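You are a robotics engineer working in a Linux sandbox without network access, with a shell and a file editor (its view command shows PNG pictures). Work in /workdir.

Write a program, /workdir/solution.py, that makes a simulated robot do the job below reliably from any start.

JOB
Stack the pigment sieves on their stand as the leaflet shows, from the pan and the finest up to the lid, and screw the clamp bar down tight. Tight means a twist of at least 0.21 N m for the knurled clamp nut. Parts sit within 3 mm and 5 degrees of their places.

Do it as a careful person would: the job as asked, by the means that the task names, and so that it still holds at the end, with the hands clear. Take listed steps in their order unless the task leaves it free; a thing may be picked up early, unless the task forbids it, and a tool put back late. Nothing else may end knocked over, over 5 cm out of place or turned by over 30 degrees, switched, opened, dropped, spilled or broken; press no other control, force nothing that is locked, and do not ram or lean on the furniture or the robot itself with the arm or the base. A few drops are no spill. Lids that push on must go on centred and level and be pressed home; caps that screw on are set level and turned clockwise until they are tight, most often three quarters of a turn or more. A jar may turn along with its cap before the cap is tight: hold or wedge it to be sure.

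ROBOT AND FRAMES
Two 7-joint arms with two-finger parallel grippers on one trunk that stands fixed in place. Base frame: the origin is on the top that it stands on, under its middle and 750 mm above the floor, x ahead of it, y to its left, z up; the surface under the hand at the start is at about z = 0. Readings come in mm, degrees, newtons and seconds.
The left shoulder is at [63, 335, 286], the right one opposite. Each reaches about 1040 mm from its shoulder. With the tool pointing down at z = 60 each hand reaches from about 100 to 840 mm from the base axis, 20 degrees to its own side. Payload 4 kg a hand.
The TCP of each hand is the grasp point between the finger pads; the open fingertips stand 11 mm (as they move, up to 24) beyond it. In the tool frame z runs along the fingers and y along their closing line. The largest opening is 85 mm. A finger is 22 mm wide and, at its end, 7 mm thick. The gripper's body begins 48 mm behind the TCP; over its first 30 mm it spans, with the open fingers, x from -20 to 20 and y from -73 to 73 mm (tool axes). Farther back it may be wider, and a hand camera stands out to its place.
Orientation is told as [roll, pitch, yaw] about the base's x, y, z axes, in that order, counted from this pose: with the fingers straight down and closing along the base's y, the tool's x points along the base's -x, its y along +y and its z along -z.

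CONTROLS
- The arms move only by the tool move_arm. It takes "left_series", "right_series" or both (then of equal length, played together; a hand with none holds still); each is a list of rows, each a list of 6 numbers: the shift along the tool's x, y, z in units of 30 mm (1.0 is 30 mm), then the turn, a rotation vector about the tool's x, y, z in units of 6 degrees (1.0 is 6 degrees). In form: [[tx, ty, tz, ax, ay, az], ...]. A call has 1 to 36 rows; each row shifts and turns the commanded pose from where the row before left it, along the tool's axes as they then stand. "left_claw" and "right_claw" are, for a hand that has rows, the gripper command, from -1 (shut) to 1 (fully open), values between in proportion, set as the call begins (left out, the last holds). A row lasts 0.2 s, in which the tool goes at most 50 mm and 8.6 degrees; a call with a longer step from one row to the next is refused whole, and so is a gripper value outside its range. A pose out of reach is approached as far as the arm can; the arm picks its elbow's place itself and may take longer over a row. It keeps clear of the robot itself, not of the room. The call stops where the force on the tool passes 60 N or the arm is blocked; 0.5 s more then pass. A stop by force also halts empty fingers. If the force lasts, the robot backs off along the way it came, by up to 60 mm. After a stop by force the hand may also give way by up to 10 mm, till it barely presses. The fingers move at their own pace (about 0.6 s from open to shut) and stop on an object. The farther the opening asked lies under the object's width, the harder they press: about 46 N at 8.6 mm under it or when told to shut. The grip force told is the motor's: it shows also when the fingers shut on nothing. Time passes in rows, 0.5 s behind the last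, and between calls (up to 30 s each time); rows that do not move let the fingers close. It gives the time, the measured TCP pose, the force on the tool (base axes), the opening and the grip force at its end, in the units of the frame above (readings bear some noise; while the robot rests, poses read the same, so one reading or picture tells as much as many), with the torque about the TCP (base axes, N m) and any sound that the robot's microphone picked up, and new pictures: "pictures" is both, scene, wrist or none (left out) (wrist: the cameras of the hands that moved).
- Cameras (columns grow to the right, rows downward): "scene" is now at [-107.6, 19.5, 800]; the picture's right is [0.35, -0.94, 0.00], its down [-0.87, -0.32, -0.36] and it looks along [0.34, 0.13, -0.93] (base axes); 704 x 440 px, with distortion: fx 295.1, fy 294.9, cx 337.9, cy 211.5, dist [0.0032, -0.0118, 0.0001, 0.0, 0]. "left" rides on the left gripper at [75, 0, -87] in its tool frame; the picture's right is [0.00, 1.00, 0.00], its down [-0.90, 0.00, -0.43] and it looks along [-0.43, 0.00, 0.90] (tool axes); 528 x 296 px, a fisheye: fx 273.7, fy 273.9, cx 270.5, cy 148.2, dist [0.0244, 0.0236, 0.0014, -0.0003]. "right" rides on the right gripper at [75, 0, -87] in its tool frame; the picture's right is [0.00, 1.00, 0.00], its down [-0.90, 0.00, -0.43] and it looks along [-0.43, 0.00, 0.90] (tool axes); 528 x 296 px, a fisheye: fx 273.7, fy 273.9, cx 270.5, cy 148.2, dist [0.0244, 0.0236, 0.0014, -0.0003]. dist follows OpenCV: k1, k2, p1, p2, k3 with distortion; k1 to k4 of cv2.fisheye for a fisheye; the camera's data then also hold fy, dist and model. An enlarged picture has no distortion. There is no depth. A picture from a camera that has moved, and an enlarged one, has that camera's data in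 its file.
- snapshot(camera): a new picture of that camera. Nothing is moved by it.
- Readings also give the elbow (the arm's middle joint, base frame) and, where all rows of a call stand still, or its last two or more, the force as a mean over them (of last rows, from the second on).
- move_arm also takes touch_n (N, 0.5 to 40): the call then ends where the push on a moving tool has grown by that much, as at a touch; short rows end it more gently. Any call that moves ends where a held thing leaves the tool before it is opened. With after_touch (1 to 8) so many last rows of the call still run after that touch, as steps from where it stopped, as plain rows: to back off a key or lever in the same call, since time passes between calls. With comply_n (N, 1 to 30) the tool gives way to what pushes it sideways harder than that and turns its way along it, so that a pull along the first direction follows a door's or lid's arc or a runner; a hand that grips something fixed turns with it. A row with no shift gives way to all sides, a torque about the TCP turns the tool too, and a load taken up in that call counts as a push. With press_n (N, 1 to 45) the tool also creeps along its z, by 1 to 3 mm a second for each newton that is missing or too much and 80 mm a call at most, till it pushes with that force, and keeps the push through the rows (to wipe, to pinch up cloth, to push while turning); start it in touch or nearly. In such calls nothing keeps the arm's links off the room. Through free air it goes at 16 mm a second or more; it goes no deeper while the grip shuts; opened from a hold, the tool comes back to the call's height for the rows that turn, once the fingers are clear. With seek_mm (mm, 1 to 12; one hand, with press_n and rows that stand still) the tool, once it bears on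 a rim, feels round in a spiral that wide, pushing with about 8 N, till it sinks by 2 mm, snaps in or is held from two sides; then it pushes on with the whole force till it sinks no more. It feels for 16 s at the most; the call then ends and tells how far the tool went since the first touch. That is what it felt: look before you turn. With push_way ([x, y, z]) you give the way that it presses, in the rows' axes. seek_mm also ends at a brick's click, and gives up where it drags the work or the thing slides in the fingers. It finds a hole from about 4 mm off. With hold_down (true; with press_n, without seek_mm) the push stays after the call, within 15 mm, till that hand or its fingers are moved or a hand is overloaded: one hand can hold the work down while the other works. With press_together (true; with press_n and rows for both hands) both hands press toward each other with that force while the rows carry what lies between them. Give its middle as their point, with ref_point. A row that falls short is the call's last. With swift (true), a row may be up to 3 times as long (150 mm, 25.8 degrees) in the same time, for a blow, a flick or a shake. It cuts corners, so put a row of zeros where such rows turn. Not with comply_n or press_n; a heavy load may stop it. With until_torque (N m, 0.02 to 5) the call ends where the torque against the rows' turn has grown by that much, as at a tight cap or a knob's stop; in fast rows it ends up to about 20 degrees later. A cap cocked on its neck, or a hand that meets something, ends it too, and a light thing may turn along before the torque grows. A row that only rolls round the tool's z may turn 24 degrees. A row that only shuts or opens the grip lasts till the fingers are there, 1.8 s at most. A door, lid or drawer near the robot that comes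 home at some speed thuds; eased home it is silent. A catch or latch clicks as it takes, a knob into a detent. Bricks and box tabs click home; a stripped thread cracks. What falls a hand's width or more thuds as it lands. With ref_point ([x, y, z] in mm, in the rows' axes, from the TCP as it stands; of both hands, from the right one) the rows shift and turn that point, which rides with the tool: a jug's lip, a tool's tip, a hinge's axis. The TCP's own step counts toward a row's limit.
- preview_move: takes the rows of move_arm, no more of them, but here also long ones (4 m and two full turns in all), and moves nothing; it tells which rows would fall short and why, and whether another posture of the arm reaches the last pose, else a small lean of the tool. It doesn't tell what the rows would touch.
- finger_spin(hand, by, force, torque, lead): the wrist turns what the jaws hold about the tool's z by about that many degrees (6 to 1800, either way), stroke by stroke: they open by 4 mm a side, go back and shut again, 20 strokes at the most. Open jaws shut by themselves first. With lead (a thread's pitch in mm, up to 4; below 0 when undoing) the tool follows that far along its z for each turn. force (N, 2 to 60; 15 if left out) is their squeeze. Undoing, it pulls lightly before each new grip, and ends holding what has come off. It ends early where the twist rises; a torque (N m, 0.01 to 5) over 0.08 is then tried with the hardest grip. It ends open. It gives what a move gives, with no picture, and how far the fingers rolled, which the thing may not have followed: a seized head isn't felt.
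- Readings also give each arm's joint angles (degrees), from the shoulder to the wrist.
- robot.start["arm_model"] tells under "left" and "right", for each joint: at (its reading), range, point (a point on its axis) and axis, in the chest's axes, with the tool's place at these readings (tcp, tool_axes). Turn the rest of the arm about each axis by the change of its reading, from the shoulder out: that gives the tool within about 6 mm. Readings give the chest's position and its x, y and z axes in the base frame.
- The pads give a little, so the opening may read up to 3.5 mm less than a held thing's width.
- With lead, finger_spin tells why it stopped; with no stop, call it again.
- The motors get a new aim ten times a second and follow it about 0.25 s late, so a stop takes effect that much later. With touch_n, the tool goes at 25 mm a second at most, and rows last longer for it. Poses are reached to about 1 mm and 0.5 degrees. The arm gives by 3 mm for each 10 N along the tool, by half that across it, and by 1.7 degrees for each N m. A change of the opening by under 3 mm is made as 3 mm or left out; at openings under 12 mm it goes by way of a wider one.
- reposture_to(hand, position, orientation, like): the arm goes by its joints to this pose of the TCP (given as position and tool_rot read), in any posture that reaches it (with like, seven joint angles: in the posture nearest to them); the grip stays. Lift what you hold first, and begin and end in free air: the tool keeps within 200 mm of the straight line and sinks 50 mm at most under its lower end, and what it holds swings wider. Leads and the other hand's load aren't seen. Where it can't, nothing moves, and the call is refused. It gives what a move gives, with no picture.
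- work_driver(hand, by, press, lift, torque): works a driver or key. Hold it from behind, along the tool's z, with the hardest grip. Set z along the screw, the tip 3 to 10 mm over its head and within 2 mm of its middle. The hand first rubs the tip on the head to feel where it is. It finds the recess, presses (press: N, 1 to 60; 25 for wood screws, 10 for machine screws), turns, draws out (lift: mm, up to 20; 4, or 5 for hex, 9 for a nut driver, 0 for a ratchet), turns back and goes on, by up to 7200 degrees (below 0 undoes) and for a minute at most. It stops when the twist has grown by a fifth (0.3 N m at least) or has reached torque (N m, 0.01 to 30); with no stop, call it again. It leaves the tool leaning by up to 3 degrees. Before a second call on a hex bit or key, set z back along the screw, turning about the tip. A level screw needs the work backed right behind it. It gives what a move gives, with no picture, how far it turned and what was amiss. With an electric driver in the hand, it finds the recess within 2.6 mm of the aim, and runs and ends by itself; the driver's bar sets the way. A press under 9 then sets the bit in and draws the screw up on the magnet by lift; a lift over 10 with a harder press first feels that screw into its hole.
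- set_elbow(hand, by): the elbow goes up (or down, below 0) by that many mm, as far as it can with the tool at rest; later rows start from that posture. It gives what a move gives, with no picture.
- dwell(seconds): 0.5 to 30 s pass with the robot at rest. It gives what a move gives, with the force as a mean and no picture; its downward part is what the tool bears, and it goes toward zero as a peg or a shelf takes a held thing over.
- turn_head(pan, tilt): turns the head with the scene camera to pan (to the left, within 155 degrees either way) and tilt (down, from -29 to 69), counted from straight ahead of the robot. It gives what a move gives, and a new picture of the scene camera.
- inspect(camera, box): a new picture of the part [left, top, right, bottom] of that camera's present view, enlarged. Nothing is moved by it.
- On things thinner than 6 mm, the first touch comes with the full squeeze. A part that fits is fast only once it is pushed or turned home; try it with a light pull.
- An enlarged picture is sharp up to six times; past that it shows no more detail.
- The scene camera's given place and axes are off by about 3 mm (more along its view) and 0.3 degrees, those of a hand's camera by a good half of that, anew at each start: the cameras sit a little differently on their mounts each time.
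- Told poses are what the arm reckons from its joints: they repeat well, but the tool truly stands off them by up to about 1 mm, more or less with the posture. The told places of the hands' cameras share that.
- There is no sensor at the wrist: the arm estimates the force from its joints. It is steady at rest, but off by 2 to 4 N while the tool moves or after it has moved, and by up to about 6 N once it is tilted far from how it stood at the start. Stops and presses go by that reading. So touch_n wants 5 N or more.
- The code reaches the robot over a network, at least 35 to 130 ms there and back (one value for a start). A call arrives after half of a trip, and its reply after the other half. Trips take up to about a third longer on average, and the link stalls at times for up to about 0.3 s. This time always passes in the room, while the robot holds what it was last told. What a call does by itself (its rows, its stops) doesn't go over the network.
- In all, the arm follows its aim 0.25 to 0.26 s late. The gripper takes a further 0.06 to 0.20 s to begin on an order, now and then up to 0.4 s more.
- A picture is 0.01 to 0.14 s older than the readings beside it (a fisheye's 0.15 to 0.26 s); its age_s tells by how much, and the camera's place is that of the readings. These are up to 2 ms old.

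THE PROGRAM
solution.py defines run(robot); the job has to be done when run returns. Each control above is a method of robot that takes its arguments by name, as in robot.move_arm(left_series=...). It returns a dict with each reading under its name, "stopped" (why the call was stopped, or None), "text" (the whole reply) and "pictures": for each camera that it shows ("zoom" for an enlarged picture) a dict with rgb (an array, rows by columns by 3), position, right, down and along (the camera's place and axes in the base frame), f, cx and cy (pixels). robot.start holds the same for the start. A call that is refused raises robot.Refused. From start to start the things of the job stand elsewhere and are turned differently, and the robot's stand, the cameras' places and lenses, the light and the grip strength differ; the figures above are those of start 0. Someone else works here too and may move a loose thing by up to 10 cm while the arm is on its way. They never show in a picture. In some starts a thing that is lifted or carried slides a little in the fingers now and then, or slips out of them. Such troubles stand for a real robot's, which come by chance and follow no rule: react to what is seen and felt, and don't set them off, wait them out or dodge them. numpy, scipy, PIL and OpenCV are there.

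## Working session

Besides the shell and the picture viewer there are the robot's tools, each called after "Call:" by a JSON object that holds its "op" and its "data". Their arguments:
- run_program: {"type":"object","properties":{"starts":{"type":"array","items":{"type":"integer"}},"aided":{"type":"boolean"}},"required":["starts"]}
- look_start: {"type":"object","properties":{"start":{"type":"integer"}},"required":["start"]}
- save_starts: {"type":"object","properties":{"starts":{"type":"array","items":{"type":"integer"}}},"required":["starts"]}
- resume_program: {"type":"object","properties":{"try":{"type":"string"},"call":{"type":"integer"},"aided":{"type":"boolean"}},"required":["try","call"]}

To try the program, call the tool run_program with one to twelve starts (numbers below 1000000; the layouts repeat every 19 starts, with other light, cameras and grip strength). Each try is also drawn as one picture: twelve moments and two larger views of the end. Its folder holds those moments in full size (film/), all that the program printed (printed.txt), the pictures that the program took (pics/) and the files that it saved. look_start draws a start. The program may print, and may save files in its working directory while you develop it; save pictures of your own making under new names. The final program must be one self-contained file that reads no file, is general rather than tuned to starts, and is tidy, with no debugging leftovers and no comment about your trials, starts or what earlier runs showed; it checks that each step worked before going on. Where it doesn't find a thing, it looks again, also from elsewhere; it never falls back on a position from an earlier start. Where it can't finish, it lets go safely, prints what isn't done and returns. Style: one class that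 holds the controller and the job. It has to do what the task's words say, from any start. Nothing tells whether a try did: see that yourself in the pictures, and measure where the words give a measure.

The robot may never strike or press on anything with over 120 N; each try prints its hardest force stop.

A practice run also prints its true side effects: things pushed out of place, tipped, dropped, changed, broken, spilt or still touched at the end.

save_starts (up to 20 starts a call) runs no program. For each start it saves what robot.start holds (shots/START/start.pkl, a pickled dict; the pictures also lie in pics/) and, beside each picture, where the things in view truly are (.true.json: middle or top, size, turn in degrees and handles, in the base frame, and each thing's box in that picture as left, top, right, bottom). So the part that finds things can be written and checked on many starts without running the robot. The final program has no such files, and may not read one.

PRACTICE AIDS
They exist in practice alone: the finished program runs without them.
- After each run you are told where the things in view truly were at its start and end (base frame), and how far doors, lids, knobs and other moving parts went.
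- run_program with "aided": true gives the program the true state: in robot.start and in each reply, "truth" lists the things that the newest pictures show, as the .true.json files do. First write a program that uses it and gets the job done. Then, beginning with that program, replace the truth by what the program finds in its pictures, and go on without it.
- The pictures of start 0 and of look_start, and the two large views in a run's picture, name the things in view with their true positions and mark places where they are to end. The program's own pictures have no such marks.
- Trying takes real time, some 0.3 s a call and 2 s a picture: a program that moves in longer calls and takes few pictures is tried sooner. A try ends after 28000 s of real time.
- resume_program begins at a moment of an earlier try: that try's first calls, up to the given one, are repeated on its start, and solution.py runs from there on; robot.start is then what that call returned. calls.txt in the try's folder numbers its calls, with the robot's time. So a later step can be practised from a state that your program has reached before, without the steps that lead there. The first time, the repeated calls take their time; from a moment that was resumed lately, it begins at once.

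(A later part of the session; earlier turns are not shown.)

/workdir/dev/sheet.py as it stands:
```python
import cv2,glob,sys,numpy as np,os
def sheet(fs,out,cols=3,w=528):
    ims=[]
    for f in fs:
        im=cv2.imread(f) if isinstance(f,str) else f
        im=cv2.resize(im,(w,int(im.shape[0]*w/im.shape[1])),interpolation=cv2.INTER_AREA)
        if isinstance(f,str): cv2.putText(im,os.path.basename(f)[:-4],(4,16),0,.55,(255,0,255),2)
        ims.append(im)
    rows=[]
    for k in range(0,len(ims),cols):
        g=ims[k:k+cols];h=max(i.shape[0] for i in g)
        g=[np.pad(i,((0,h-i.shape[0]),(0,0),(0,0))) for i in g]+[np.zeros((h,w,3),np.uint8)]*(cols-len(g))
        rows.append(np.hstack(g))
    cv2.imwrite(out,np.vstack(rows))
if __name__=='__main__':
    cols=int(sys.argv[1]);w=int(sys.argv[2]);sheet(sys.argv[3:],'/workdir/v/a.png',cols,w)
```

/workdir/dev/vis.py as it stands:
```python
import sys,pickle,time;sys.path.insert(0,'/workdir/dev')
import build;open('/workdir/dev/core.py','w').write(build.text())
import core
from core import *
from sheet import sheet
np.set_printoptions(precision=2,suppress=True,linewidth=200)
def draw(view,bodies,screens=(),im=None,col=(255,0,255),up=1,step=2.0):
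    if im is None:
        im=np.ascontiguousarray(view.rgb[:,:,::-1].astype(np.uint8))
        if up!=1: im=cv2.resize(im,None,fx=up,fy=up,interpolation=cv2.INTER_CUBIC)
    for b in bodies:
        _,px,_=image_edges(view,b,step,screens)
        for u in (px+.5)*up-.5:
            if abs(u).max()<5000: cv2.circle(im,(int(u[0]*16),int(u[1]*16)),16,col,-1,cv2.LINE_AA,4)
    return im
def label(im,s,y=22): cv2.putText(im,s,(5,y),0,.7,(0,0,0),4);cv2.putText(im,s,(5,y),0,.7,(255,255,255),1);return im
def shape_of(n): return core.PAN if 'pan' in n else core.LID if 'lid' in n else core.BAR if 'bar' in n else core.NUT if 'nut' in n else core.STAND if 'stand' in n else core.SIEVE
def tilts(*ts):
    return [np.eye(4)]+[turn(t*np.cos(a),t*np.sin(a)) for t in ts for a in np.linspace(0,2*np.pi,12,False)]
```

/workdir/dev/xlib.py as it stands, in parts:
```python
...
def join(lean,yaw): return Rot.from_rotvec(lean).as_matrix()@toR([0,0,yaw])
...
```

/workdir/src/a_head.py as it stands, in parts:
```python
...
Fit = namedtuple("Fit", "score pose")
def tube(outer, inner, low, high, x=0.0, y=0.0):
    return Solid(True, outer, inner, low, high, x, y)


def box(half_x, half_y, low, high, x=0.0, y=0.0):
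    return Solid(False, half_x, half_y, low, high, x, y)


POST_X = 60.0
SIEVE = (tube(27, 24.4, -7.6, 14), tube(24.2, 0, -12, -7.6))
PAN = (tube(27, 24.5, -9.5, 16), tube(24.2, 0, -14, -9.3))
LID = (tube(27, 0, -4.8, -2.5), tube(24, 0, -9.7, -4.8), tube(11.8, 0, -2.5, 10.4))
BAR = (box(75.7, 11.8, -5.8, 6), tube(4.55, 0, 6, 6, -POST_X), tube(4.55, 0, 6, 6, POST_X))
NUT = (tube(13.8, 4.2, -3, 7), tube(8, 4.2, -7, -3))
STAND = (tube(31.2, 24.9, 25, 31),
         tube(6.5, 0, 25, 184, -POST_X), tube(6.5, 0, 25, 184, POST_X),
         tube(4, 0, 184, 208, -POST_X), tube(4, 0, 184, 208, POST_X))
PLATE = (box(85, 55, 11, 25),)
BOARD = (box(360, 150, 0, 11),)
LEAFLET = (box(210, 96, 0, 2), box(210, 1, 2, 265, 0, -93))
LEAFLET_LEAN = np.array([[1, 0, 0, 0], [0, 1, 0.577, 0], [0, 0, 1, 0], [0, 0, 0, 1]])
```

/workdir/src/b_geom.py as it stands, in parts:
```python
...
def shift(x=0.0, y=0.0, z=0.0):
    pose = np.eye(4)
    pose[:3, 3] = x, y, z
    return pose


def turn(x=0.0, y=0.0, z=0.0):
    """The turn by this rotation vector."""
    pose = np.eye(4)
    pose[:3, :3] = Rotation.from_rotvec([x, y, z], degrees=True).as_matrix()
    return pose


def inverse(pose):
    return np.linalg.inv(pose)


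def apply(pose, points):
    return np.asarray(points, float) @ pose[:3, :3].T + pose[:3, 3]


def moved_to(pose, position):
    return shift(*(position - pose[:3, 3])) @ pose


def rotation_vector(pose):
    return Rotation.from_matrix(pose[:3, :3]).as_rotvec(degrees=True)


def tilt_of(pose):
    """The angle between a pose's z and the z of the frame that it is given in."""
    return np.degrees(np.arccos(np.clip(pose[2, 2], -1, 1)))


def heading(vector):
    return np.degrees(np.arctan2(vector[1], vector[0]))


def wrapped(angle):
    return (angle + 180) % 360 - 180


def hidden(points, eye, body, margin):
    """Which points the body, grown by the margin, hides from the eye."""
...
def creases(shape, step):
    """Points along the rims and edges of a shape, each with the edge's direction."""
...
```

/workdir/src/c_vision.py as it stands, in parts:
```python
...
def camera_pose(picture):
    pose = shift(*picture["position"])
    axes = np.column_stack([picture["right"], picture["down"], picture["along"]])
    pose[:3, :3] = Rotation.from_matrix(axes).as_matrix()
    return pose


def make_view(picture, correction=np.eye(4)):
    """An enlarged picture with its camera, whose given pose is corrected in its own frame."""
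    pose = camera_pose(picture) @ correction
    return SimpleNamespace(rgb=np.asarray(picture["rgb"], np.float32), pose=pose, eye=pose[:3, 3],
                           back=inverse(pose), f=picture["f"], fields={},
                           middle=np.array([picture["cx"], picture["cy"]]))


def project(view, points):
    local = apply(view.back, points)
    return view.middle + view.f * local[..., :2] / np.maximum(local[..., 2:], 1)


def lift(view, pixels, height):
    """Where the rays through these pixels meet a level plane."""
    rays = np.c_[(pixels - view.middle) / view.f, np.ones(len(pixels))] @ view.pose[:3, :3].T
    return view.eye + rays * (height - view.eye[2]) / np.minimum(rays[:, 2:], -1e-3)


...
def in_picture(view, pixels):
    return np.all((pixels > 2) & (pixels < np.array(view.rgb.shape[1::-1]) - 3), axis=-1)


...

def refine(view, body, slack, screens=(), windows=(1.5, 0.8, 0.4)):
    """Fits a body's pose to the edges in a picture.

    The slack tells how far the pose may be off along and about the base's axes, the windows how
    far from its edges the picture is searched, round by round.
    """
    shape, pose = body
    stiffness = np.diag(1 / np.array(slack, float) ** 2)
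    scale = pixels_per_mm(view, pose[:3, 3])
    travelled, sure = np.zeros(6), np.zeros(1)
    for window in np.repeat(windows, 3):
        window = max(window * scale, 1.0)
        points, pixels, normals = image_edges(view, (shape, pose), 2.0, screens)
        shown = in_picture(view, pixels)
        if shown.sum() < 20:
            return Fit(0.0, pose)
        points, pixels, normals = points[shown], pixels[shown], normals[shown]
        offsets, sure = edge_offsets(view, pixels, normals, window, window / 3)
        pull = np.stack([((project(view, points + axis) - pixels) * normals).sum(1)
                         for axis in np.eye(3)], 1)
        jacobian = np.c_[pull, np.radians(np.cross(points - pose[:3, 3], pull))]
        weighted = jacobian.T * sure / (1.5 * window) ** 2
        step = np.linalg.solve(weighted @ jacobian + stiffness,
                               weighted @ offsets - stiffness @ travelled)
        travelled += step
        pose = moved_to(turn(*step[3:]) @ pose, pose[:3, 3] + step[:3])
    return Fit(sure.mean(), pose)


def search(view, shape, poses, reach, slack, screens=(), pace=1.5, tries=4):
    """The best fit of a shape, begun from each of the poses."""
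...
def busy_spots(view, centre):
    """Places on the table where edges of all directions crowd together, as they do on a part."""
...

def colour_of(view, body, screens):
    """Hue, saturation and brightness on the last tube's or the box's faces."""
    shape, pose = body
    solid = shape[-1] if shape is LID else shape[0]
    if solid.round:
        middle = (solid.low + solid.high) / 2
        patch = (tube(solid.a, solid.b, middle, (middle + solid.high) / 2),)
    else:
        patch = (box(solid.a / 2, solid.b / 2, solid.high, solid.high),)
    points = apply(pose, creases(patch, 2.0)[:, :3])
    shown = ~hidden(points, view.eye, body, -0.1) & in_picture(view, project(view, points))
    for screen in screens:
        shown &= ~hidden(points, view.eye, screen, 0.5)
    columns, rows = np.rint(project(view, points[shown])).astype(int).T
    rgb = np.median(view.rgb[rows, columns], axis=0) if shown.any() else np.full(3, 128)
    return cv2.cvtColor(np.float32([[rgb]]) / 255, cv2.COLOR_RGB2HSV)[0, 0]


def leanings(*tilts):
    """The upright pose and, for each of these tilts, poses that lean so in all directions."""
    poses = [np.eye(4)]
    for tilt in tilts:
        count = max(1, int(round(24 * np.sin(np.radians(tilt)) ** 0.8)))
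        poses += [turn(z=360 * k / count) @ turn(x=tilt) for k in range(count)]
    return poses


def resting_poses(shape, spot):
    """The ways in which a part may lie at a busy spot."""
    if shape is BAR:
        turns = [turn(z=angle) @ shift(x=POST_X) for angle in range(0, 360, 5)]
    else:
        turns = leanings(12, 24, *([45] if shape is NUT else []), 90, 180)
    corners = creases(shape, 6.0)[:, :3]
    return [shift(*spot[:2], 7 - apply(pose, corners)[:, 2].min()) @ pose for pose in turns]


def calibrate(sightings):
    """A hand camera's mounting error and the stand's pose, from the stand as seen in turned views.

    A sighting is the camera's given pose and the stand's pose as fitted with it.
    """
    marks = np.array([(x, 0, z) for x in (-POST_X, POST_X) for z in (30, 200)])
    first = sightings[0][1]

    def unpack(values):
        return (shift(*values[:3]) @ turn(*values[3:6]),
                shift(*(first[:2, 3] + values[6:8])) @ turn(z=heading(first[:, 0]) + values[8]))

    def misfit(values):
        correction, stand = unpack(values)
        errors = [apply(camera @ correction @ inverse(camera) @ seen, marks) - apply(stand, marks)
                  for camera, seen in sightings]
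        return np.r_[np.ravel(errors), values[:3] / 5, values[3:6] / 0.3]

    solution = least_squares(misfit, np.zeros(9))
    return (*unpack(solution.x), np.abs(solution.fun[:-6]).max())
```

View /workdir/v/a.png

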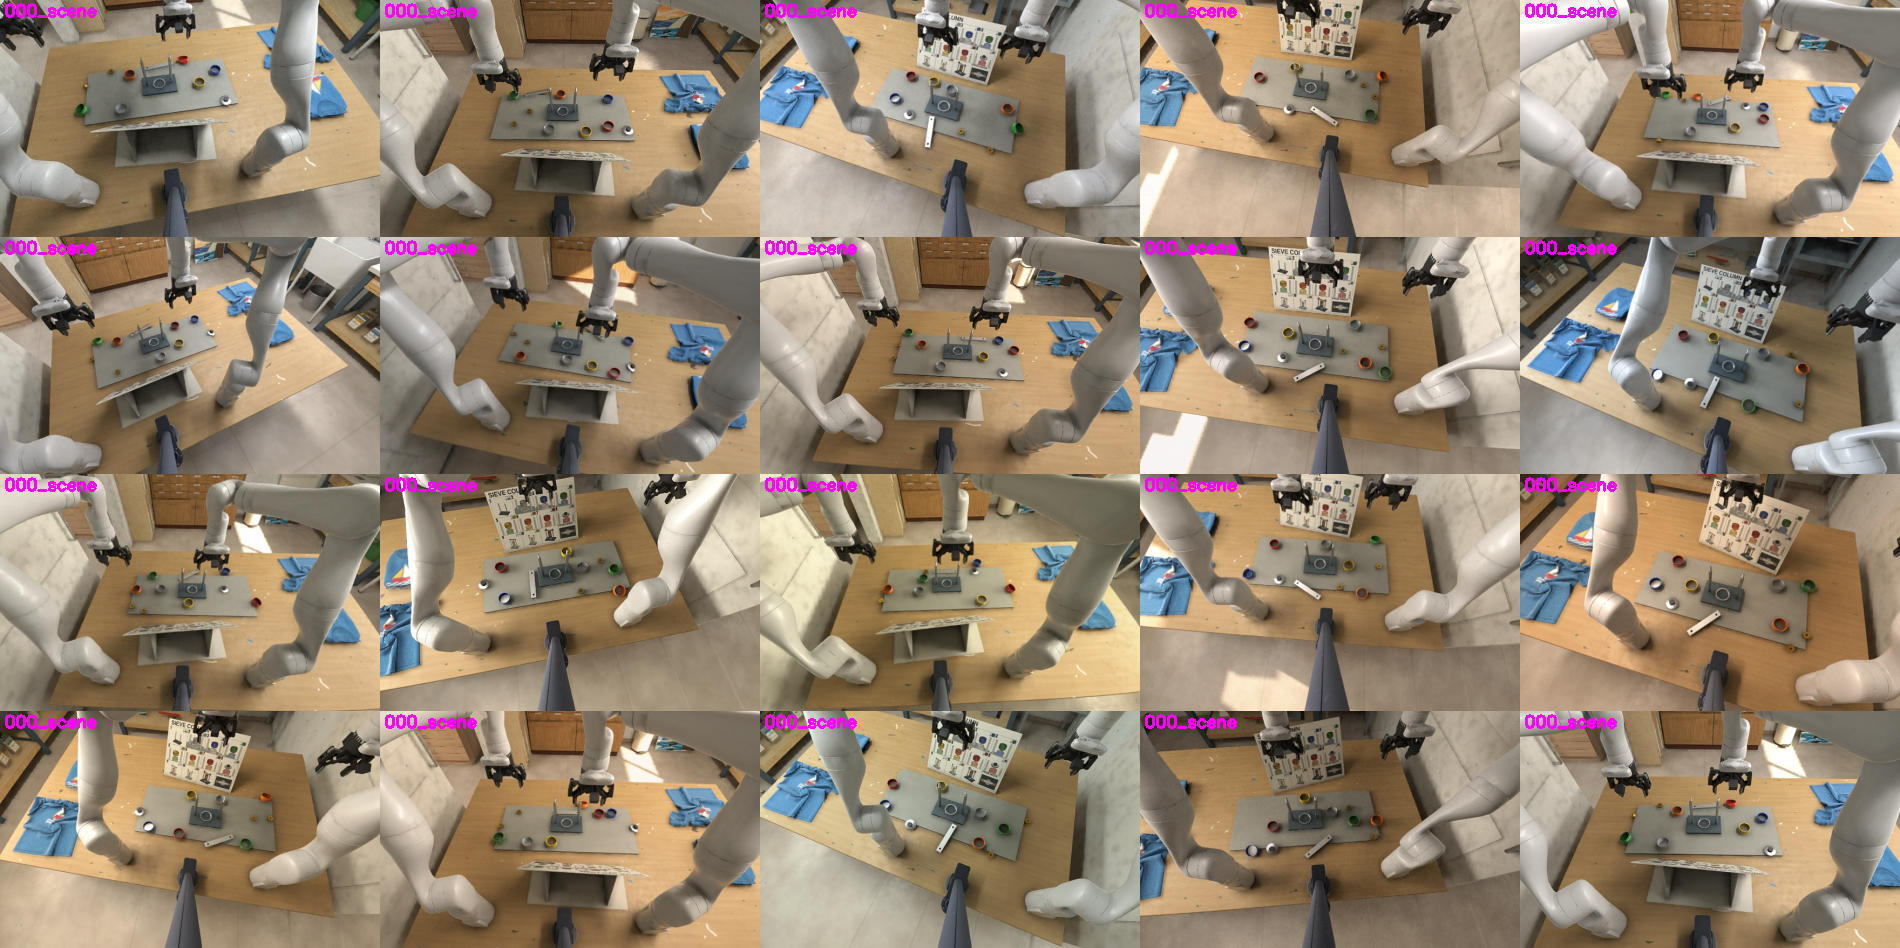

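```bash
cd /workdir && python3 - <<'E'
s=open('src/a_head.py').read()
s=s.replace("LID = (tube(27, 0, -4.8, -2.5), tube(24, 0, -9.7, -4.8), tube(11.8, 0, -2.5, 10.4))","LID = (tube(11.8, 0, -2.5, 10.4), tube(27, 0, -4.8, -2.5), tube(24, 0, -9.7, -4.8))")
s+='''TABLE = (box(2000, 2000, -100, 0),)
CLUTTER = (box(2000, 2000, -100, 45),)

# A tint is a hue, how far the hue may be off, and the least and most saturation.
STEEL = (0, 180, 0.0, 0.28)
BRASS = (39, 11, 0.5, 1.0)
SIEVE_TINTS = {"blue 45": (227, 20, 0.3, 1.0), "green 63": (118, 35, 0.28, 1.0),
               "yellow 90": (46, 12, 0.47, 1.0), "orange 125": (20, 10, 0.5, 1.0),
               "red 180": (1, 11, 0.4, 1.0)}


def make_parts():
    """The parts in the leaflet's order.

    Each has its width where it is gripped, its height, how deep the fingers reach down its sides,
    the place of its middle on the stand, and how far above that place it first meets the stand.
    """
    def part(name, shape, tint, width, height, depth, seat, entry):
        return SimpleNamespace(name=name, shape=shape, tint=tint, width=width, height=height,
                               depth=depth, seat=seat, entry=entry, pose=None, seated=False,
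                               done=False, wrong_spots=[])

    return ([part("pan", PAN, STEEL, 54, 32, 14, shift(z=40.8), 6)]
            + [part(f"{name} um sieve", SIEVE, tint, 54, 28, 13, shift(z=64.7 + 21.9 * level), 6)
               for level, (name, tint) in enumerate(SIEVE_TINTS.items())]
            + [part("lid", LID, STEEL, 24, 22, 10, shift(z=171.3), 6),
               part("clamp bar", BAR, STEEL, 24, 12, 8.5, shift(z=190), 26)]
            + [part(f"{name} clamp nut", NUT, BRASS, 28, 14, 9, shift(x=x, z=210), 7)
               for name, x in (("first", -POST_X), ("second", POST_X))])


def tip_of(gap):
    """How far the fingertips stand beyond the TCP at this opening."""
    return np.sqrt(57.15 ** 2 - (gap / 2 - 5.1) ** 2) - 32.2


def finger_shape(gap):
    half, tip = round(gap) / 2, tip_of(round(gap))
    spread = (64 - 0.78 * half) / 2
    return tuple(solid for side in (-1, 1) for solid in (
        box(11, 3.75, tip - 38, tip, y=side * (half + 3.75)),
        box(11, 7.25, tip - 50, tip - 8, y=side * (half + 7.25)),
        box(14, spread, -92, tip - 40, y=side * (half + 2 + spread))))


WRIST_SHAPE = (box(20, 43, -100, -45), tube(37.5, 0, -190, -100), tube(48, 0, -350, -190),
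               box(12.5, 17, -117, -80, x=-42.5), box(31, 13, -112, -80, x=67),
               box(21, 46, -160, -138, x=58))
'''
open('src/a_head.py','w').write(s)

open('src/b_geom.py','a').write('''

def distance_to(body, points):
    """How far the nearest point is from a body's filled solids; below 0 where it is inside."""
    shape, pose = body
    local = apply(inverse(pose), points)
    nearest = np.inf
    for solid in shape:
        x, y = np.abs(local[..., 0] - solid.x), np.abs(local[..., 1] - solid.y)
        across = np.hypot(x, y) - solid.a if solid.round else np.maximum(x - solid.a, y - solid.b)
        along = np.maximum(solid.low - local[..., 2], local[..., 2] - solid.high)
        apart = np.where((across > 0) & (along > 0), np.hypot(across, along), np.maximum(across, along))
        nearest = min(nearest, apart.min())
    return nearest


@lru_cache(maxsize=None)
def skin(shape):
    """Points all over the faces of a shape, close enough that no post slips between them."""
    points = []
    for solid in shape:
        levels = np.linspace(solid.low, solid.high, 2 + int((solid.high - solid.low) / 12))
        half_y = solid.a if solid.round else solid.b
        x, y = (grid.ravel() for grid in np.meshgrid(np.linspace(-1, 1, 2 + int(solid.a / 5)),
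                                                     np.linspace(-1, 1, 2 + int(half_y / 5))))
        ring = np.maximum(np.abs(x), np.abs(y))
        squeeze = ring / (np.hypot(x, y) + 1e-9) if solid.round else 1
        flat = np.c_[solid.x + solid.a * x * squeeze, solid.y + half_y * y * squeeze]
        for z in levels:
            layer = flat if z in (solid.low, solid.high) else flat[ring > 0.999]
            points.append(np.c_[layer, np.full(len(layer), z)])
    return np.vstack(points)


def clearances(points, poses, obstacles):
    """For each obstacle, how near these points come to it as they ride through the poses."""
    swept = np.vstack([apply(pose, points) for pose in poses])
    return np.array([distance_to(body, swept) for body in obstacles])


def stacked(parts):
    """The stand with these parts in their places, as one shape."""
    return STAND + tuple(solid._replace(low=solid.low + part.seat[2, 3],
                                        high=solid.high + part.seat[2, 3],
                                        x=solid.x + part.seat[0, 3])
                         for part in parts for solid in part.shape)


def overlap(body, other):
    return min(distance_to(body, other[1][:3, 3]), distance_to(other, body[1][:3, 3])) < 6


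# ------------------------------------------------------------------------------- tool poses

DOWN = turn(y=180)
WRIST = (0, 0, -309.5)


def lean_and_yaw(pose):
    """A tool pose's turn, as a turn about the vertical and then a lean (a rotation vector)."""
    axis = np.cross((0, 0, 1), -pose[:3, 2])
    lean = axis / (np.linalg.norm(axis) + 1e-12) * tilt_of(pose @ DOWN)
    return lean, heading((turn(*-lean) @ pose @ DOWN)[:, 0])


def bearing(shoulder, pose):
    return heading(apply(pose, WRIST) - shoulder)


def twist_of(shoulder, pose):
    """How far the wrist is rolled from its middle, where the camera points away from the shoulder."""
    return wrapped(lean_and_yaw(pose)[1] - 180 - bearing(shoulder, pose))


def in_reach(shoulder, pose, spare=0.0):
    return 264 + spare < np.linalg.norm(apply(pose, WRIST) - shoulder) < 724 - spare


def between(shoulder, start, goal, shares):
    """Tool poses on the straight way to the goal, rolling the way that the wrist allows."""
    (lean, yaw), goal_lean = lean_and_yaw(start), lean_and_yaw(goal)[0]
    roll = (twist_of(shoulder, goal) - twist_of(shoulder, start)
            + wrapped(bearing(shoulder, goal) - bearing(shoulder, start)))
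    return [shift(*(start + share * (goal - start))[:3, 3]) @ turn(*(lean + share * (goal_lean - lean)))
            @ turn(z=yaw + share * roll) @ DOWN for share in shares]


def way(shoulder, start, goal, stride, swing=7.5):
    """The poses from start to goal, no more than a stride and a swing apart."""
    nudged = between(shoulder, start, goal, [0.01])[0]
    angle = 100 * np.linalg.norm(rotation_vector(inverse(start) @ nudged))
    count = int(max(np.linalg.norm((goal - start)[:3, 3]) / stride, angle / swing)) + 1
    return between(shoulder, start, goal, np.linspace(0, 1, count + 1))


def rows_through(poses):
    steps = [inverse(here) @ there for here, there in zip(poses, poses[1:])]
    return [np.r_[step[:3, 3] / 30, rotation_vector(step) / 6].tolist() for step in steps]


def grasp_pose(part, end, yaw, pitch):
    """The tool's pose as it grips a part from its end, pitched about the line between the fingers."""
    corner = 8 * np.clip(pitch / 40, -1, 1)
    depth = part.depth - (11 - abs(corner)) * abs(np.sin(np.radians(pitch)))
    return (end @ turn(z=yaw) @ shift(z=part.height / 2 - depth) @ DOWN @ turn(y=-pitch)
            @ shift(-corner, 0, -tip_of(part.width)))


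def pitch_in(held):
    """How far a held part is turned from upright, about the line between the fingers."""
    return np.degrees(np.arctan2(-held[0, 2], -held[2, 2]))


def aligned(part, pose, seat):
    """The part's pose on the seat that takes the least turning from this pose."""
    yaw = lean_and_yaw(inverse(seat) @ pose @ DOWN)[1]
    return seat @ turn(z=180 * round(yaw / 180) if part.shape is BAR else yaw)
''')

s=open('src/c_vision.py').read()
s=s.replace('''def make_view(picture, correction=np.eye(4)):
    """An enlarged picture with its camera, whose given pose is corrected in its own frame."""
    pose = camera_pose(picture) @ correction
    return SimpleNamespace(rgb=np.asarray(picture["rgb"], np.float32), pose=pose, eye=pose[:3, 3],
                           back=inverse(pose), f=picture["f"], fields={},
                           middle=np.array([picture["cx"], picture["cy"]]))
''','''def make_view(picture, correction=np.eye(4), grey=128.0):
    """An enlarged picture with its camera, whose pose is corrected and whose grey is known."""
    pose = camera_pose(picture) @ correction
    return SimpleNamespace(rgb=np.asarray(picture["rgb"], np.float32), pose=pose, eye=pose[:3, 3],
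                           back=inverse(pose), f=picture["f"], grey=grey, fields={},
                           middle=np.array([picture["cx"], picture["cy"]]))
''')
s=s.replace('''def refine(view, body, slack, screens=(), windows=(1.5, 0.8, 0.4)):
    """Fits a body's pose to the edges in a picture.

    The slack tells how far the pose may be off along and about the base's axes, the windows how
    far from its edges the picture is searched, round by round.
    """
    shape, pose = body
    stiffness = np.diag(1 / np.array(slack, float) ** 2)
''','''def refine(view, body, slack, screens=(), windows=(1.5, 0.8, 0.4)):
    """Fits a body's pose to the edges in a picture.

    The slack tells how far the pose may be off along and about the body's own axes, the windows
    how far from its edges the picture is searched, round by round.
    """
    shape, pose = body
    axes = np.kron(np.eye(2), pose[:3, :3])
    stiffness = inverse(axes @ np.diag(np.square(slack)) @ axes.T)
''')
a=s.index('def colour_of');b=s.index('def leanings')
s=s[:a]+'''def colours_at(view, points):
    pixels = project(view, points)
    columns, rows = np.rint(pixels[in_picture(view, pixels)]).astype(int).T
    return view.rgb[rows, columns]


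def level_patch(centre, radius):
    steps = np.linspace(-radius, radius, 41)
    return centre + np.stack(np.meshgrid(steps, steps, [0.0]), -1).reshape(-1, 3)


def board_grey(view, board):
    """The board's colour in this picture, which tells the camera's cast."""
    return np.median(colours_at(view, apply(board, level_patch((0, 0, 11), 130))), axis=0)


def tint_share(view, points, tint):
    """The share of these points at which the picture shows the tint."""
    colours = colours_at(view, points)
    if not len(colours):
        return 0.0
    hue, saturation, _ = cv2.cvtColor(np.float32([colours / view.grey]), cv2.COLOR_RGB2HSV)[0].T
    return np.mean((np.abs(wrapped(hue - tint[0])) <= tint[1])
                   & (saturation >= tint[2]) & (saturation <= tint[3]))


def fit_part(view, part, poses, reach, slack, screens, tries=4):
    """The best fit of a part, marked down where the picture lacks its tint."""
    score, pose = search(view, part.shape, poses, reach, slack, screens, tries=tries)
    patch = level_patch(pose[:3, 3], 1.6 * part.shape[0].a)
    own = hidden(2 * patch - view.eye, view.eye, (part.shape[:1], pose), -0.6)
    for screen in screens:
        own &= ~hidden(patch, view.eye, screen, 0.5)
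    return Fit(score * min(1.0, tint_share(view, patch[own], part.tint) / 0.6), pose)


'''+s[b:]
a=s.index('def resting_poses');b=s.index('def calibrate')
s=s[:a]+'''def resting_poses(shape, spot, toppled):
    """The ways in which a part may lie at a busy spot; a bar has one of its holes there."""
    if shape is BAR:
        turns = [turn(z=angle) @ shift(x=POST_X) for angle in range(0, 360, 5)]
    elif shape is NUT:
        turns = leanings(22, 45, 90, *[180] * toppled)
    else:
        turns = leanings(12, 24, *[40, 90, 160, 180] * toppled)
    corners = creases(shape, 6.0)[:, :3]
    return [shift(*spot[:2], spot[2] - apply(pose, corners)[:, 2].min()) @ pose for pose in turns]


'''+s[b:]
open('src/c_vision.py','w').write(s)
E
cat > src/d_robot.py <<'E'


# ------------------------------------------------------------------------- controller and job

SIDES = {"left": 1, "right": -1}
HOVER = 100.0
LIFT = 60.0
SEEN = 0.42
FLAT_SLACK = (20, 20, 0.5, 0.1, 0.1, 10)
LOOSE_SLACK = (8, 8, 4, 8, 8, 8)
STAND_SLACK = (2, 2, 1, 0.15, 0.15, 0.3)


class SieveStacker:
    """Finds the parts, stacks them on the stand one by one and screws the nuts down."""

    def __init__(self, robot):
        self.robot = robot
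        self.state = robot.start
        self.parts = make_parts()
        self.stand = self.board = self.leaflet = None
        self.hand = None
        self.load = None
        self.parked = set()
        self.refused = []
        chest = np.array(robot.start["chest position"])
        self.shoulders = {hand: chest + (61, 335 * side, 0) for hand, side in SIDES.items()}
        self.cameras = {name: SimpleNamespace(lens=picture, correction=np.eye(4), grey=None)
                        for name, picture in robot.start["pictures"].items()}
        self.mounts = {hand: inverse(self.tool(hand)) @ camera_pose(self.cameras[hand].lens)
                       for hand in SIDES}

    # ---- readings and plain moves

    def tool(self, hand=None):
        hand = hand or self.hand
        pose = shift(*self.state[f"{hand}_position"])
        angles = self.state[f"{hand}_tool_rot"]
        pose[:3, :3] = Rotation.from_euler("xyz", angles, degrees=True).as_matrix()
        return pose @ DOWN

    def gap(self):
        return self.state[f"{self.hand}_finger_gap"]

    def send(self, rows, gap=None, **options):
        """Plays rows on the working hand and tells whether they ran to their end."""
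        if gap is not None:
            options[f"{self.hand}_claw"] = float(gap / 42.5 - 1)
        for first in range(0, len(rows), 36):
            options[f"{self.hand}_series"] = rows[first:first + 36]
            self.state = self.robot.move_arm(**options)
            if self.state["stopped"]:
                return False
        return True

    def grip(self, gap):
        self.send([[0.0] * 6], gap)

    def move(self, goal, stride=40.0, gap=None):
        """Goes straight to the goal, comes to rest and tells whether it arrived."""
        rows = rows_through(way(self.shoulders[self.hand], self.tool(), goal, stride))
        ran = self.send(rows + [[0.0] * 6], gap)
        return ran and np.linalg.norm((self.tool() - goal)[:3, 3]) < 6

    def feel(self, goal, force=8.0):
        """Creeps toward the goal till it touches something."""
        self.send(rows_through(way(self.shoulders[self.hand], self.tool(), goal, 2.0)), touch_n=force)

    def look(self, camera, points):
        """An enlarged view that takes in these points as far as the camera sees them."""
        data = self.cameras[camera]
        lens = data.lens
        pose = self.tool(camera) @ self.mounts[camera] if camera in SIDES else camera_pose(lens)
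        local = apply(inverse(pose), points)
        aside = np.linalg.norm(local[:, :2], axis=1, keepdims=True) + 1e-9
        angle = np.minimum(np.arctan2(aside, local[:, 2:]), 1.4)
        radius = angle if lens.get("model") == "fisheye" else np.tan(angle)
        pixels = (lens["cx"], lens["cy"]) + lens["f"] * radius * local[:, :2] / aside
        size = np.array(np.shape(lens["rgb"])[1::-1])
        low = np.clip(pixels.min(0), 0, size - 40)
        high = np.clip(pixels.max(0), low + 40, size)
        reply = self.robot.inspect(camera=camera, box=[int(edge) for edge in (*low, *high)])
        return make_view(reply["pictures"]["zoom"], data.correction, data.grey)

    def look_at(self, part, poses, margin):
        """The working hand's view of a part in these poses, with a margin round it."""
        corners = np.vstack([apply(pose, creases(part.shape, 6.0)[:, :3]) for pose in poses])
        spread = margin * np.vstack([np.eye(3), -np.eye(3)])
        return self.look(self.hand, (corners[:, None] + spread).reshape(-1, 3))

    # ---- the scene as it is known

    def column(self):
        return stacked(part for part in self.parts if part.seated), self.stand

    def fixtures(self):
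        return [self.column(), (PLATE, self.stand), (LEAFLET, self.leaflet)]

    def loose_bodies(self, but=None):
        return [(part.shape, part.pose) for part in self.parts
                if part.pose is not None and not part.seated and part is not but]

    def obstacles(self, but=None):
        return self.fixtures() + [(BOARD, self.board), (TABLE, np.eye(4))] + self.loose_bodies(but)

    def fingers(self):
        return finger_shape(self.gap()), self.tool()

    # ---- planning and travel

    def ranked(self, options, gap, retreats, obstacles, room=14.0):
        """The best of these (cost, hand, tool pose) that are in reach and free along the retreats."""
        points = skin(finger_shape(gap) + WRIST_SHAPE)
        rated = []
        for cost, hand, pose in sorted(options, key=lambda option: option[0]):
            if len(rated) >= 4 and cost > sorted(entry[0] for entry in rated)[3]:
                break
            poses = retreats(pose)
            shoulder = self.shoulders[hand]
            if (abs(twist_of(shoulder, pose)) > 140 or not all(in_reach(shoulder, p) for p in poses)
                    or any(hand == by and np.allclose(pose, other, atol=0.05, rtol=0.03)
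                           for by, other in self.refused)):
                continue
            free = clearances(points, poses, obstacles)
            if free.min() > 1.0:
                rated.append((cost + 0.3 * np.square(np.maximum(room - free, 0)).sum(), hand, pose))
        return [(hand, pose) for _, hand, pose in sorted(rated, key=lambda entry: entry[0])]

    def strain(self, hand, pose):
        """What speaks against a tool pose for this arm."""
        shoulder = self.shoulders[hand]
        return (12 * (twist_of(shoulder, pose) / 90) ** 2 + 6 * (tilt_of(pose @ DOWN) / 30) ** 2
                + 0.15 * max(0.0, -SIDES[hand] * pose[1, 3]) + 10 * (not in_reach(shoulder, pose, 25)))

    def route(self, goal, gap):
        """Waypoints to the goal on the lowest way that keeps the hand and its load clear."""
        start, shoulder = self.tool(), self.shoulders[self.hand]
        points = skin(finger_shape(max(gap, self.gap())) + WRIST_SHAPE)
        if self.load:
            points = np.vstack([points, apply(self.load.held, skin(self.load.part.shape))])
        obstacles = [(STAND, self.stand), (LEAFLET, self.leaflet), (CLUTTER, np.eye(4)), self.column()]

        def free(here, there):
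            poses = way(shoulder, here, there, 20.0, 10.0)
            if not all(in_reach(shoulder, pose, -3) for pose in poses[1:]):
                return False
            if np.allclose(here[:2], there[:2], atol=1e-6):
                return there[2, 3] > here[2, 3] or clearances(points, poses, obstacles[:2]).min() > 1
            return clearances(points, poses, obstacles).min() > 16

        for height in (0, 130, 170, 210, 250, 280, 310, 350, 400):
            for shares in ((0, 1), (0.35, 1), (0, 0.65), (0.35, 0.65)):
                over = [shift(z=max(0, height - pose[2, 3])) @ pose
                        for pose in between(shoulder, start, goal, shares)]
                legs = [(here, there) for here, there in zip([start] + over, over + [goal])
                        if not np.allclose(here, there, atol=1e-3)]
                if all(free(*leg) for leg in legs):
                    return [there for _, there in legs]
        return None

    def travel(self, goal, gap=None, onward=()):
        """Takes the working hand to the goal, provided that it can go on from there as given."""
        stops = self.route(goal, gap or 0)
        if stops is None:
            return False
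        poses = [self.tool()]
        for stop in (*stops, *onward):
            poses += way(self.shoulders[self.hand], poses[-1], stop, 90.0, 25.0)[1:]
        preview = self.robot.preview_move(**{f"{self.hand}_series": rows_through(poses)[:36]})
        if "fall short" in preview["text"]:
            return False
        self.parked.discard(self.hand)
        return all(self.move(stop, 28.0 if stop is goal else 42.0, gap) for stop in stops)

    def park(self, hand):
        """Takes an empty hand up and aside, out of the other's way and the head's view."""
        self.hand = hand
        if hand in self.parked:
            return
        goal = shift(380, 420 * SIDES[hand], 390) @ turn(z=180) @ DOWN
        if self.stand is None or not self.travel(goal):
            self.move(shift(z=max(0, 340 - self.tool()[2, 3])) @ self.tool())
            self.move(goal)
        self.parked.add(hand)

    def use(self, hand):
        self.park("left" if hand == "right" else "right")
        self.hand = hand

    def go_to_best(self, choices, approach, gap=None):
        """Travels to the approach pose of the first choice that works, and gives that choice."""
        for hand, pose in choices[:8]:
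            self.use(hand)
            if self.travel(approach(pose), gap, [pose]):
                return pose
            if self.load and not self.gripping(self.load.part):
                return None
            self.refused.append((hand, pose))
        return None

    # ---- finding things

    def head_view(self, pan=0, tilt=60):
        self.park("right")
        self.park("left")
        self.state = self.robot.turn_head(pan=pan, tilt=tilt)
        self.cameras["scene"].lens = self.state["pictures"]["scene"]

    def find_fixtures(self):
        """Finds the stand, the board under it and the leaflet in the head's view."""
        spots = [shift(x, y) for x in range(240, 730, 120) for y in range(-360, 361, 120)]
        for pan, tilt in ((0, 60), (25, 55), (-25, 55)):
            self.head_view(pan, tilt)
            view = self.look("scene", [(x, y, z) for x in (60, 800) for y in (-600, 600) for z in (0, 280)])
            stand = search(view, STAND + PLATE, [spot @ turn(z=angle) for spot in spots
                                                 for angle in range(0, 180, 6)], 62, FLAT_SLACK, pace=3.5)
            board = search(view, BOARD, [stand.pose], 45, FLAT_SLACK, pace=3.5)
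            leaflet = search(view, LEAFLET, [stand.pose @ turn(z=side) @ shift(y=320) @ turn(z=angle)
                                             @ LEAFLET_LEAN for side in range(0, 360, 15)
                                             for angle in range(-30, 31, 2)], 66, FLAT_SLACK, pace=5, tries=8)
            if min(stand.score, board.score, leaflet.score) > 0.4:
                self.stand, self.board, self.leaflet = stand.pose, board.pose, leaflet.pose
                self.cameras["scene"].grey = board_grey(view, self.board)
                return
        raise RuntimeError("the stand, its board and the leaflet were not found")

    def calibrate_hand(self, hand):
        """Looks at the stand with the hand turned three ways, to learn how its camera truly sits."""
        self.use(hand)
        shoulder, camera = self.shoulders[hand], self.cameras[hand]
        toward = (shoulder - self.stand[:3, 3]) * (1, 1, 0)
        spot = self.stand[:3, 3] + (0, 0, 270) + toward * max(0.0, 1 - 620 / np.linalg.norm(toward))
        sightings = []
        for twist in (-80, 80, 0):
            if not self.travel(shift(*spot) @ turn(z=heading(toward) + twist) @ DOWN, 85):
                continue
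            view = self.look(hand, apply(self.stand, creases(STAND + PLATE, 6.0)[:, :3] * (1.3, 1.3, 1.05)))
            screens = [self.fingers()]
            rough = search(view, STAND + PLATE, [self.stand], 20, (8, 8, 5, 0.3, 0.3, 2), screens, 3.0)
            fit = refine(view, (STAND, rough.pose), (3, 3, 3, 0.3, 0.3, 0.5), screens)
            if fit.score > SEEN:
                sightings.append((view.pose, fit.pose))
                camera.grey = board_grey(view, self.board)
        if len(sightings) < 2:
            raise RuntimeError(f"the {hand} hand's camera did not find the stand")
        camera.correction, stand = calibrate(sightings)
        mend = stand @ inverse(self.stand)
        self.stand, self.board, self.leaflet = stand, mend @ self.board, mend @ self.leaflet
        for part in self.parts:
            part.pose = None if part.pose is None else mend @ part.pose

    def identify(self, views, parts, screens=(), toppled=False):
        """Gives each of these parts the pose at which it fits best, if it is in one of the views."""
        screens = [*self.fixtures(), *screens]
        found = []
        for view in views:
            for spot in self.likely_spots(view, screens):
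                fits = {}
                for part in parts:
                    if (tint_share(view, level_patch(spot, 30), part.tint) < 0.05 or any(
                            np.linalg.norm(spot[:2] - wrong) < 25 for wrong in part.wrong_spots)):
                        continue
                    kind = part.shape, part.tint
                    if kind not in fits:
                        ground = 25 if distance_to((PLATE, self.stand), spot) < 0 else 7
                        poses = resting_poses(part.shape, (*spot[:2], ground), toppled)
                        fits[kind] = fit_part(view, part, poses, 24, LOOSE_SLACK, screens, 3)
                    score, pose = fits[kind]
                    if score > SEEN:
                        doubt = 0.15 * (part.shape is NUT) + 0.12 * (tilt_of(pose) > 60)
                        found.append((score - doubt, part, pose))
        for part in parts:
            part.pose = None
        for _, part, pose in sorted(found, key=lambda entry: -entry[0]):
            if part.pose is None and not any(overlap((part.shape, pose), body)
                                             for body in self.loose_bodies()):
                part.pose = pose

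    def likely_spots(self, view, screens):
        """The busy spots of a view that lie on or near the board and in the open."""
        middle = lift(view, np.array([view.rgb.shape[1::-1]]) / 2, 20.0)[0]
        spots = busy_spots(view, middle)
        near = np.all(np.abs(apply(inverse(self.board), spots)[:, :2]) < (520, 300), axis=1)
        spots = spots[near & ~hidden(spots, view.eye, (LEAFLET, self.leaflet), 8.0)]
        return [spot for spot in spots if np.linalg.norm((spot - self.stand[:3, 3])[:2]) > 40]

    def survey(self, toppled=False):
        """Looks for all the loose parts with the head's camera."""
        self.head_view()
        views = [self.look("scene", apply(self.board, [(x * end, y, 20) for x in (-50, 470)
                                                       for y in (-230, 230)])) for end in (-1, 1)]
        self.identify(views, [part for part in self.parts if not part.seated], toppled=toppled)

    def look_around(self, part, centre, toppled):
        """Looks for a part all round a place, with the working hand's camera."""
        view = self.look(self.hand, level_patch(centre, 150))
        self.identify([view], [part], [self.fingers()], toppled)
        return part.pose is not None

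    def hunt(self, part):
        """Looks for a lost part: with the head, then with the hands from above, place by place."""
        for toppled in (False, True):
            if part.was_dropped and not toppled:
                continue
            self.survey(toppled)
            if part.pose is not None:
                return
            places = apply(self.board, [(x, y, 20) for x in (-380, -130, 130, 380) for y in (-120, 120)])
            for place in sorted(places, key=lambda place: min(
                    np.linalg.norm(place - shoulder) for shoulder in self.shoulders.values())):
                options = [turn(z=yaw) @ turn(y=lean) for yaw in range(0, 360, 30) for lean in (-25, 0, 25)]
                options = [(hand, shift(*place) @ option @ DOWN @ shift(z=-230))
                           for option in options for hand in SIDES]
                choices = self.ranked([(self.strain(*option), *option) for option in options], 85,
                                      lambda pose: [pose], self.obstacles(), 30)
                if (self.go_to_best(choices, lambda pose: pose, 85) is not None
                        and self.look_around(part, place, toppled)):
                    return
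        raise RuntimeError(f"the {part.name} was not found")

    def sight(self, part, reach):
        """Takes a close look at a loose part near where it is thought to be."""
        view = self.look_at(part, [part.pose], reach + 6)
        if part.shape is BAR:
            poses = [part.pose @ turn(y=pitch, z=yaw) for pitch in (-8, 0, 8) for yaw in (-5, 0, 5)]
        else:
            poses = [part.pose @ pose for pose in leanings(10)]
            if reach > 10:
                poses += resting_poses(part.shape, (*part.pose[:2, 3], max(
                    3, part.pose[2, 3] - part.height / 2 - 4)), part.was_dropped)
        fit = fit_part(view, part, poses, reach, LOOSE_SLACK, [*self.fixtures(), self.fingers()], 6)
        if fit.score > SEEN:
            part.pose = fit.pose
        return fit.score > SEEN

    # ---- picking up and setting down

    def grasps(self, part, hands):
        """The ways to grip a part, the best first; straight along its axis wherever that works."""
        overturned = tilt_of(part.pose) > 125 and part.shape is not BAR
        end = part.pose @ DOWN if tilt_of(part.pose) > 125 else part.pose
        if part.shape is BAR:
            yaws = (0, 180)
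        else:
            level = heading(end[2, :2])
            yaws = np.arange(level, level + 360, 15)
        options = []
        for pitch in (0, -12, 12, -20, 20, -28, 28, -36, 36, -45, 45, -55, 55):
            awkward = 2 * abs(abs(pitch) - 45) if overturned else 40 * (pitch != 0) + 0.6 * abs(pitch)
            for yaw in yaws:
                pose = grasp_pose(part, end, yaw, pitch)
                if tilt_of(pose @ DOWN) < 52:
                    swing = np.linalg.norm(rotation_vector(inverse(self.tool()) @ pose))
                    options += [(awkward + self.strain(hand, pose) + 30 * abs(pose[2, 1])
                                 + (8 if hand != self.hand else min(8, 0.4 * swing)), hand, pose)
                                for hand in hands]

        def retreats(pose):
            return [pose @ shift(z=-back) for back in (0, 25, 60, HOVER)] + [shift(z=LIFT) @ pose]

        return self.ranked(options, part.width + 16, retreats, self.obstacles())

    def gripping(self, part):
        return part.width - 5 < self.gap() < part.width + 3

    def pick(self, part):
        """One go at picking a part up. It leaves the part in hand, or else better known, or lost."""
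        opening = part.width + 16
        choices = self.grasps(part, SIDES)
        if not choices:
            raise RuntimeError(f"there is no way to grip the {part.name}")
        if self.go_to_best(choices, lambda pose: pose @ shift(z=-HOVER), opening) is None:
            return
        expected = part.pose[:3, 3]
        if not self.sight(part, 22):
            self.grip(85)
            if not self.look_around(part, expected, part.was_dropped):
                part.wrong_spots.append(expected[:2])
            return
        for back in (part.depth + 20, 0):
            choices = self.grasps(part, [self.hand])
            error = choices and inverse(self.tool()) @ choices[0][1]
            if not choices or np.hypot(*error[:2, 3]) > 25 or np.linalg.norm(rotation_vector(error)) > 12:
                return
            grasp = choices[0][1]
            if back and not (self.move(grasp @ shift(z=-back), 28.0) and self.sight(part, 6)):
                return
        self.move(grasp @ shift(z=-part.depth - 10), 20.0)
        self.feel(grasp, 7.0)
        if (inverse(self.tool()) @ grasp)[2, 3] < part.depth / 2:
            self.grip(0)
        if not self.gripping(part):
            self.refused.append((self.hand, grasp))
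            self.grip(opening)
            self.move(grasp @ shift(z=-HOVER))
            return
        self.load = SimpleNamespace(part=part, held=inverse(self.tool()) @ part.pose)
        part.pose, part.wrong_spots, self.refused = None, [], []
        self.move(shift(z=LIFT) @ self.tool(), 20.0)
        self.check_hold()

    def check_hold(self, view=None):
        """Measures how the part lies in the fingers now, and tells whether it is still there."""
        part, tool = self.load.part, self.tool()
        if self.gripping(part):
            held = self.load.held
            pitch = pitch_in(held)
            view = view or self.look_at(part, [tool @ held], 14)
            for swings, reach in (((-6, 0, 6), 5), (range(-60, 61, 8), 14)):
                poses = [tool @ shift(held[0, 3], 0, held[2, 3]) @ turn(y=pitch + swing) @ DOWN
                         for swing in swings]
                fit = fit_part(view, part, poses, reach, (6, 2, 4, 0.7, 8, 0.7), [self.fingers()], 3)
                if fit.score > SEEN + 0.1:
                    break
            if fit.score > SEEN - 0.1:
                self.load.held = inverse(tool) @ fit.pose
            self.load.measured = fit.score > SEEN - 0.1
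            return True
        self.load, part.was_dropped = None, True
        self.grip(part.width + 16)
        return False

    def held_square(self):
        """Whether the part lies straight and deep enough in the fingers to be put in its place."""
        part, held = self.load.part, self.load.held
        depth = tip_of(part.width) - apply(held, (0, 0, part.height / 2))[2]
        return (self.load.measured and abs(pitch_in(held)) < 7 and 4 < depth < part.depth + 4
                and abs(held[0, 3]) < (20 if part.shape is BAR else 8))

    def set_down(self):
        """Sets the held part on a free spot of the board, as upright as the tool's lean allows."""
        part, held = self.load.part, self.load.held
        lean = np.clip(pitch_in(held), -48, 48)
        points = skin(part.shape)
        others = self.fixtures() + self.loose_bodies()
        spots = apply(self.board, [(x, y, 11) for x in range(-300, 301, 40) for y in range(-100, 101, 40)])
        options = []
        for yaw in range(0, 360, 20):
            turned = turn(z=yaw) @ DOWN @ turn(y=-lean)
            rest = turned @ held
            lowest = apply(rest, points)[:, 2].min()
            for spot in spots:
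                pose = shift(*(spot - (*rest[:2, 3], lowest))) @ turned
                regrasp = shift(*spot) @ shift(z=60) @ DOWN
                inside = np.abs(apply(inverse(self.board) @ pose @ held, points)[:, :2]) < (345, 135)
                if in_reach(self.shoulders[self.hand], regrasp, 45) and inside.all():
                    crowding = max(0.0, 90 - min(distance_to(body, spot + (0, 0, 20)) for body in others))
                    options.append((self.strain(self.hand, pose) + 0.02 * crowding ** 2
                                    + 0.04 * np.linalg.norm((pose - self.tool())[:2, 3]), self.hand, pose))
        options = [option for option in sorted(options, key=lambda option: option[0])[:300]
                   if clearances(points, [option[2] @ held], others).min() > 12]
        choices = self.ranked(options, part.width + 12, lambda pose: [
            pose, shift(z=LIFT) @ pose, pose @ shift(z=-50)], self.fixtures() + self.loose_bodies())
        if not choices:
            raise RuntimeError(f"there is no room to set the {part.name} down")
        pose = self.go_to_best(choices, lambda pose: shift(z=LIFT) @ pose)
        if not self.check_hold() or pose is None:
            return
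        drop = apply(self.tool() @ self.load.held, points)[:, 2].min() - 11
        self.move(shift(z=10 - drop) @ self.tool(), 20.0)
        self.feel(shift(z=-16) @ self.tool(), 6.0)
        rest = self.tool() @ self.load.held
        self.release(part.width + 16, 70)
        part.pose = rest if tilt_of(rest) > 55 else aligned(part, rest, moved_to(
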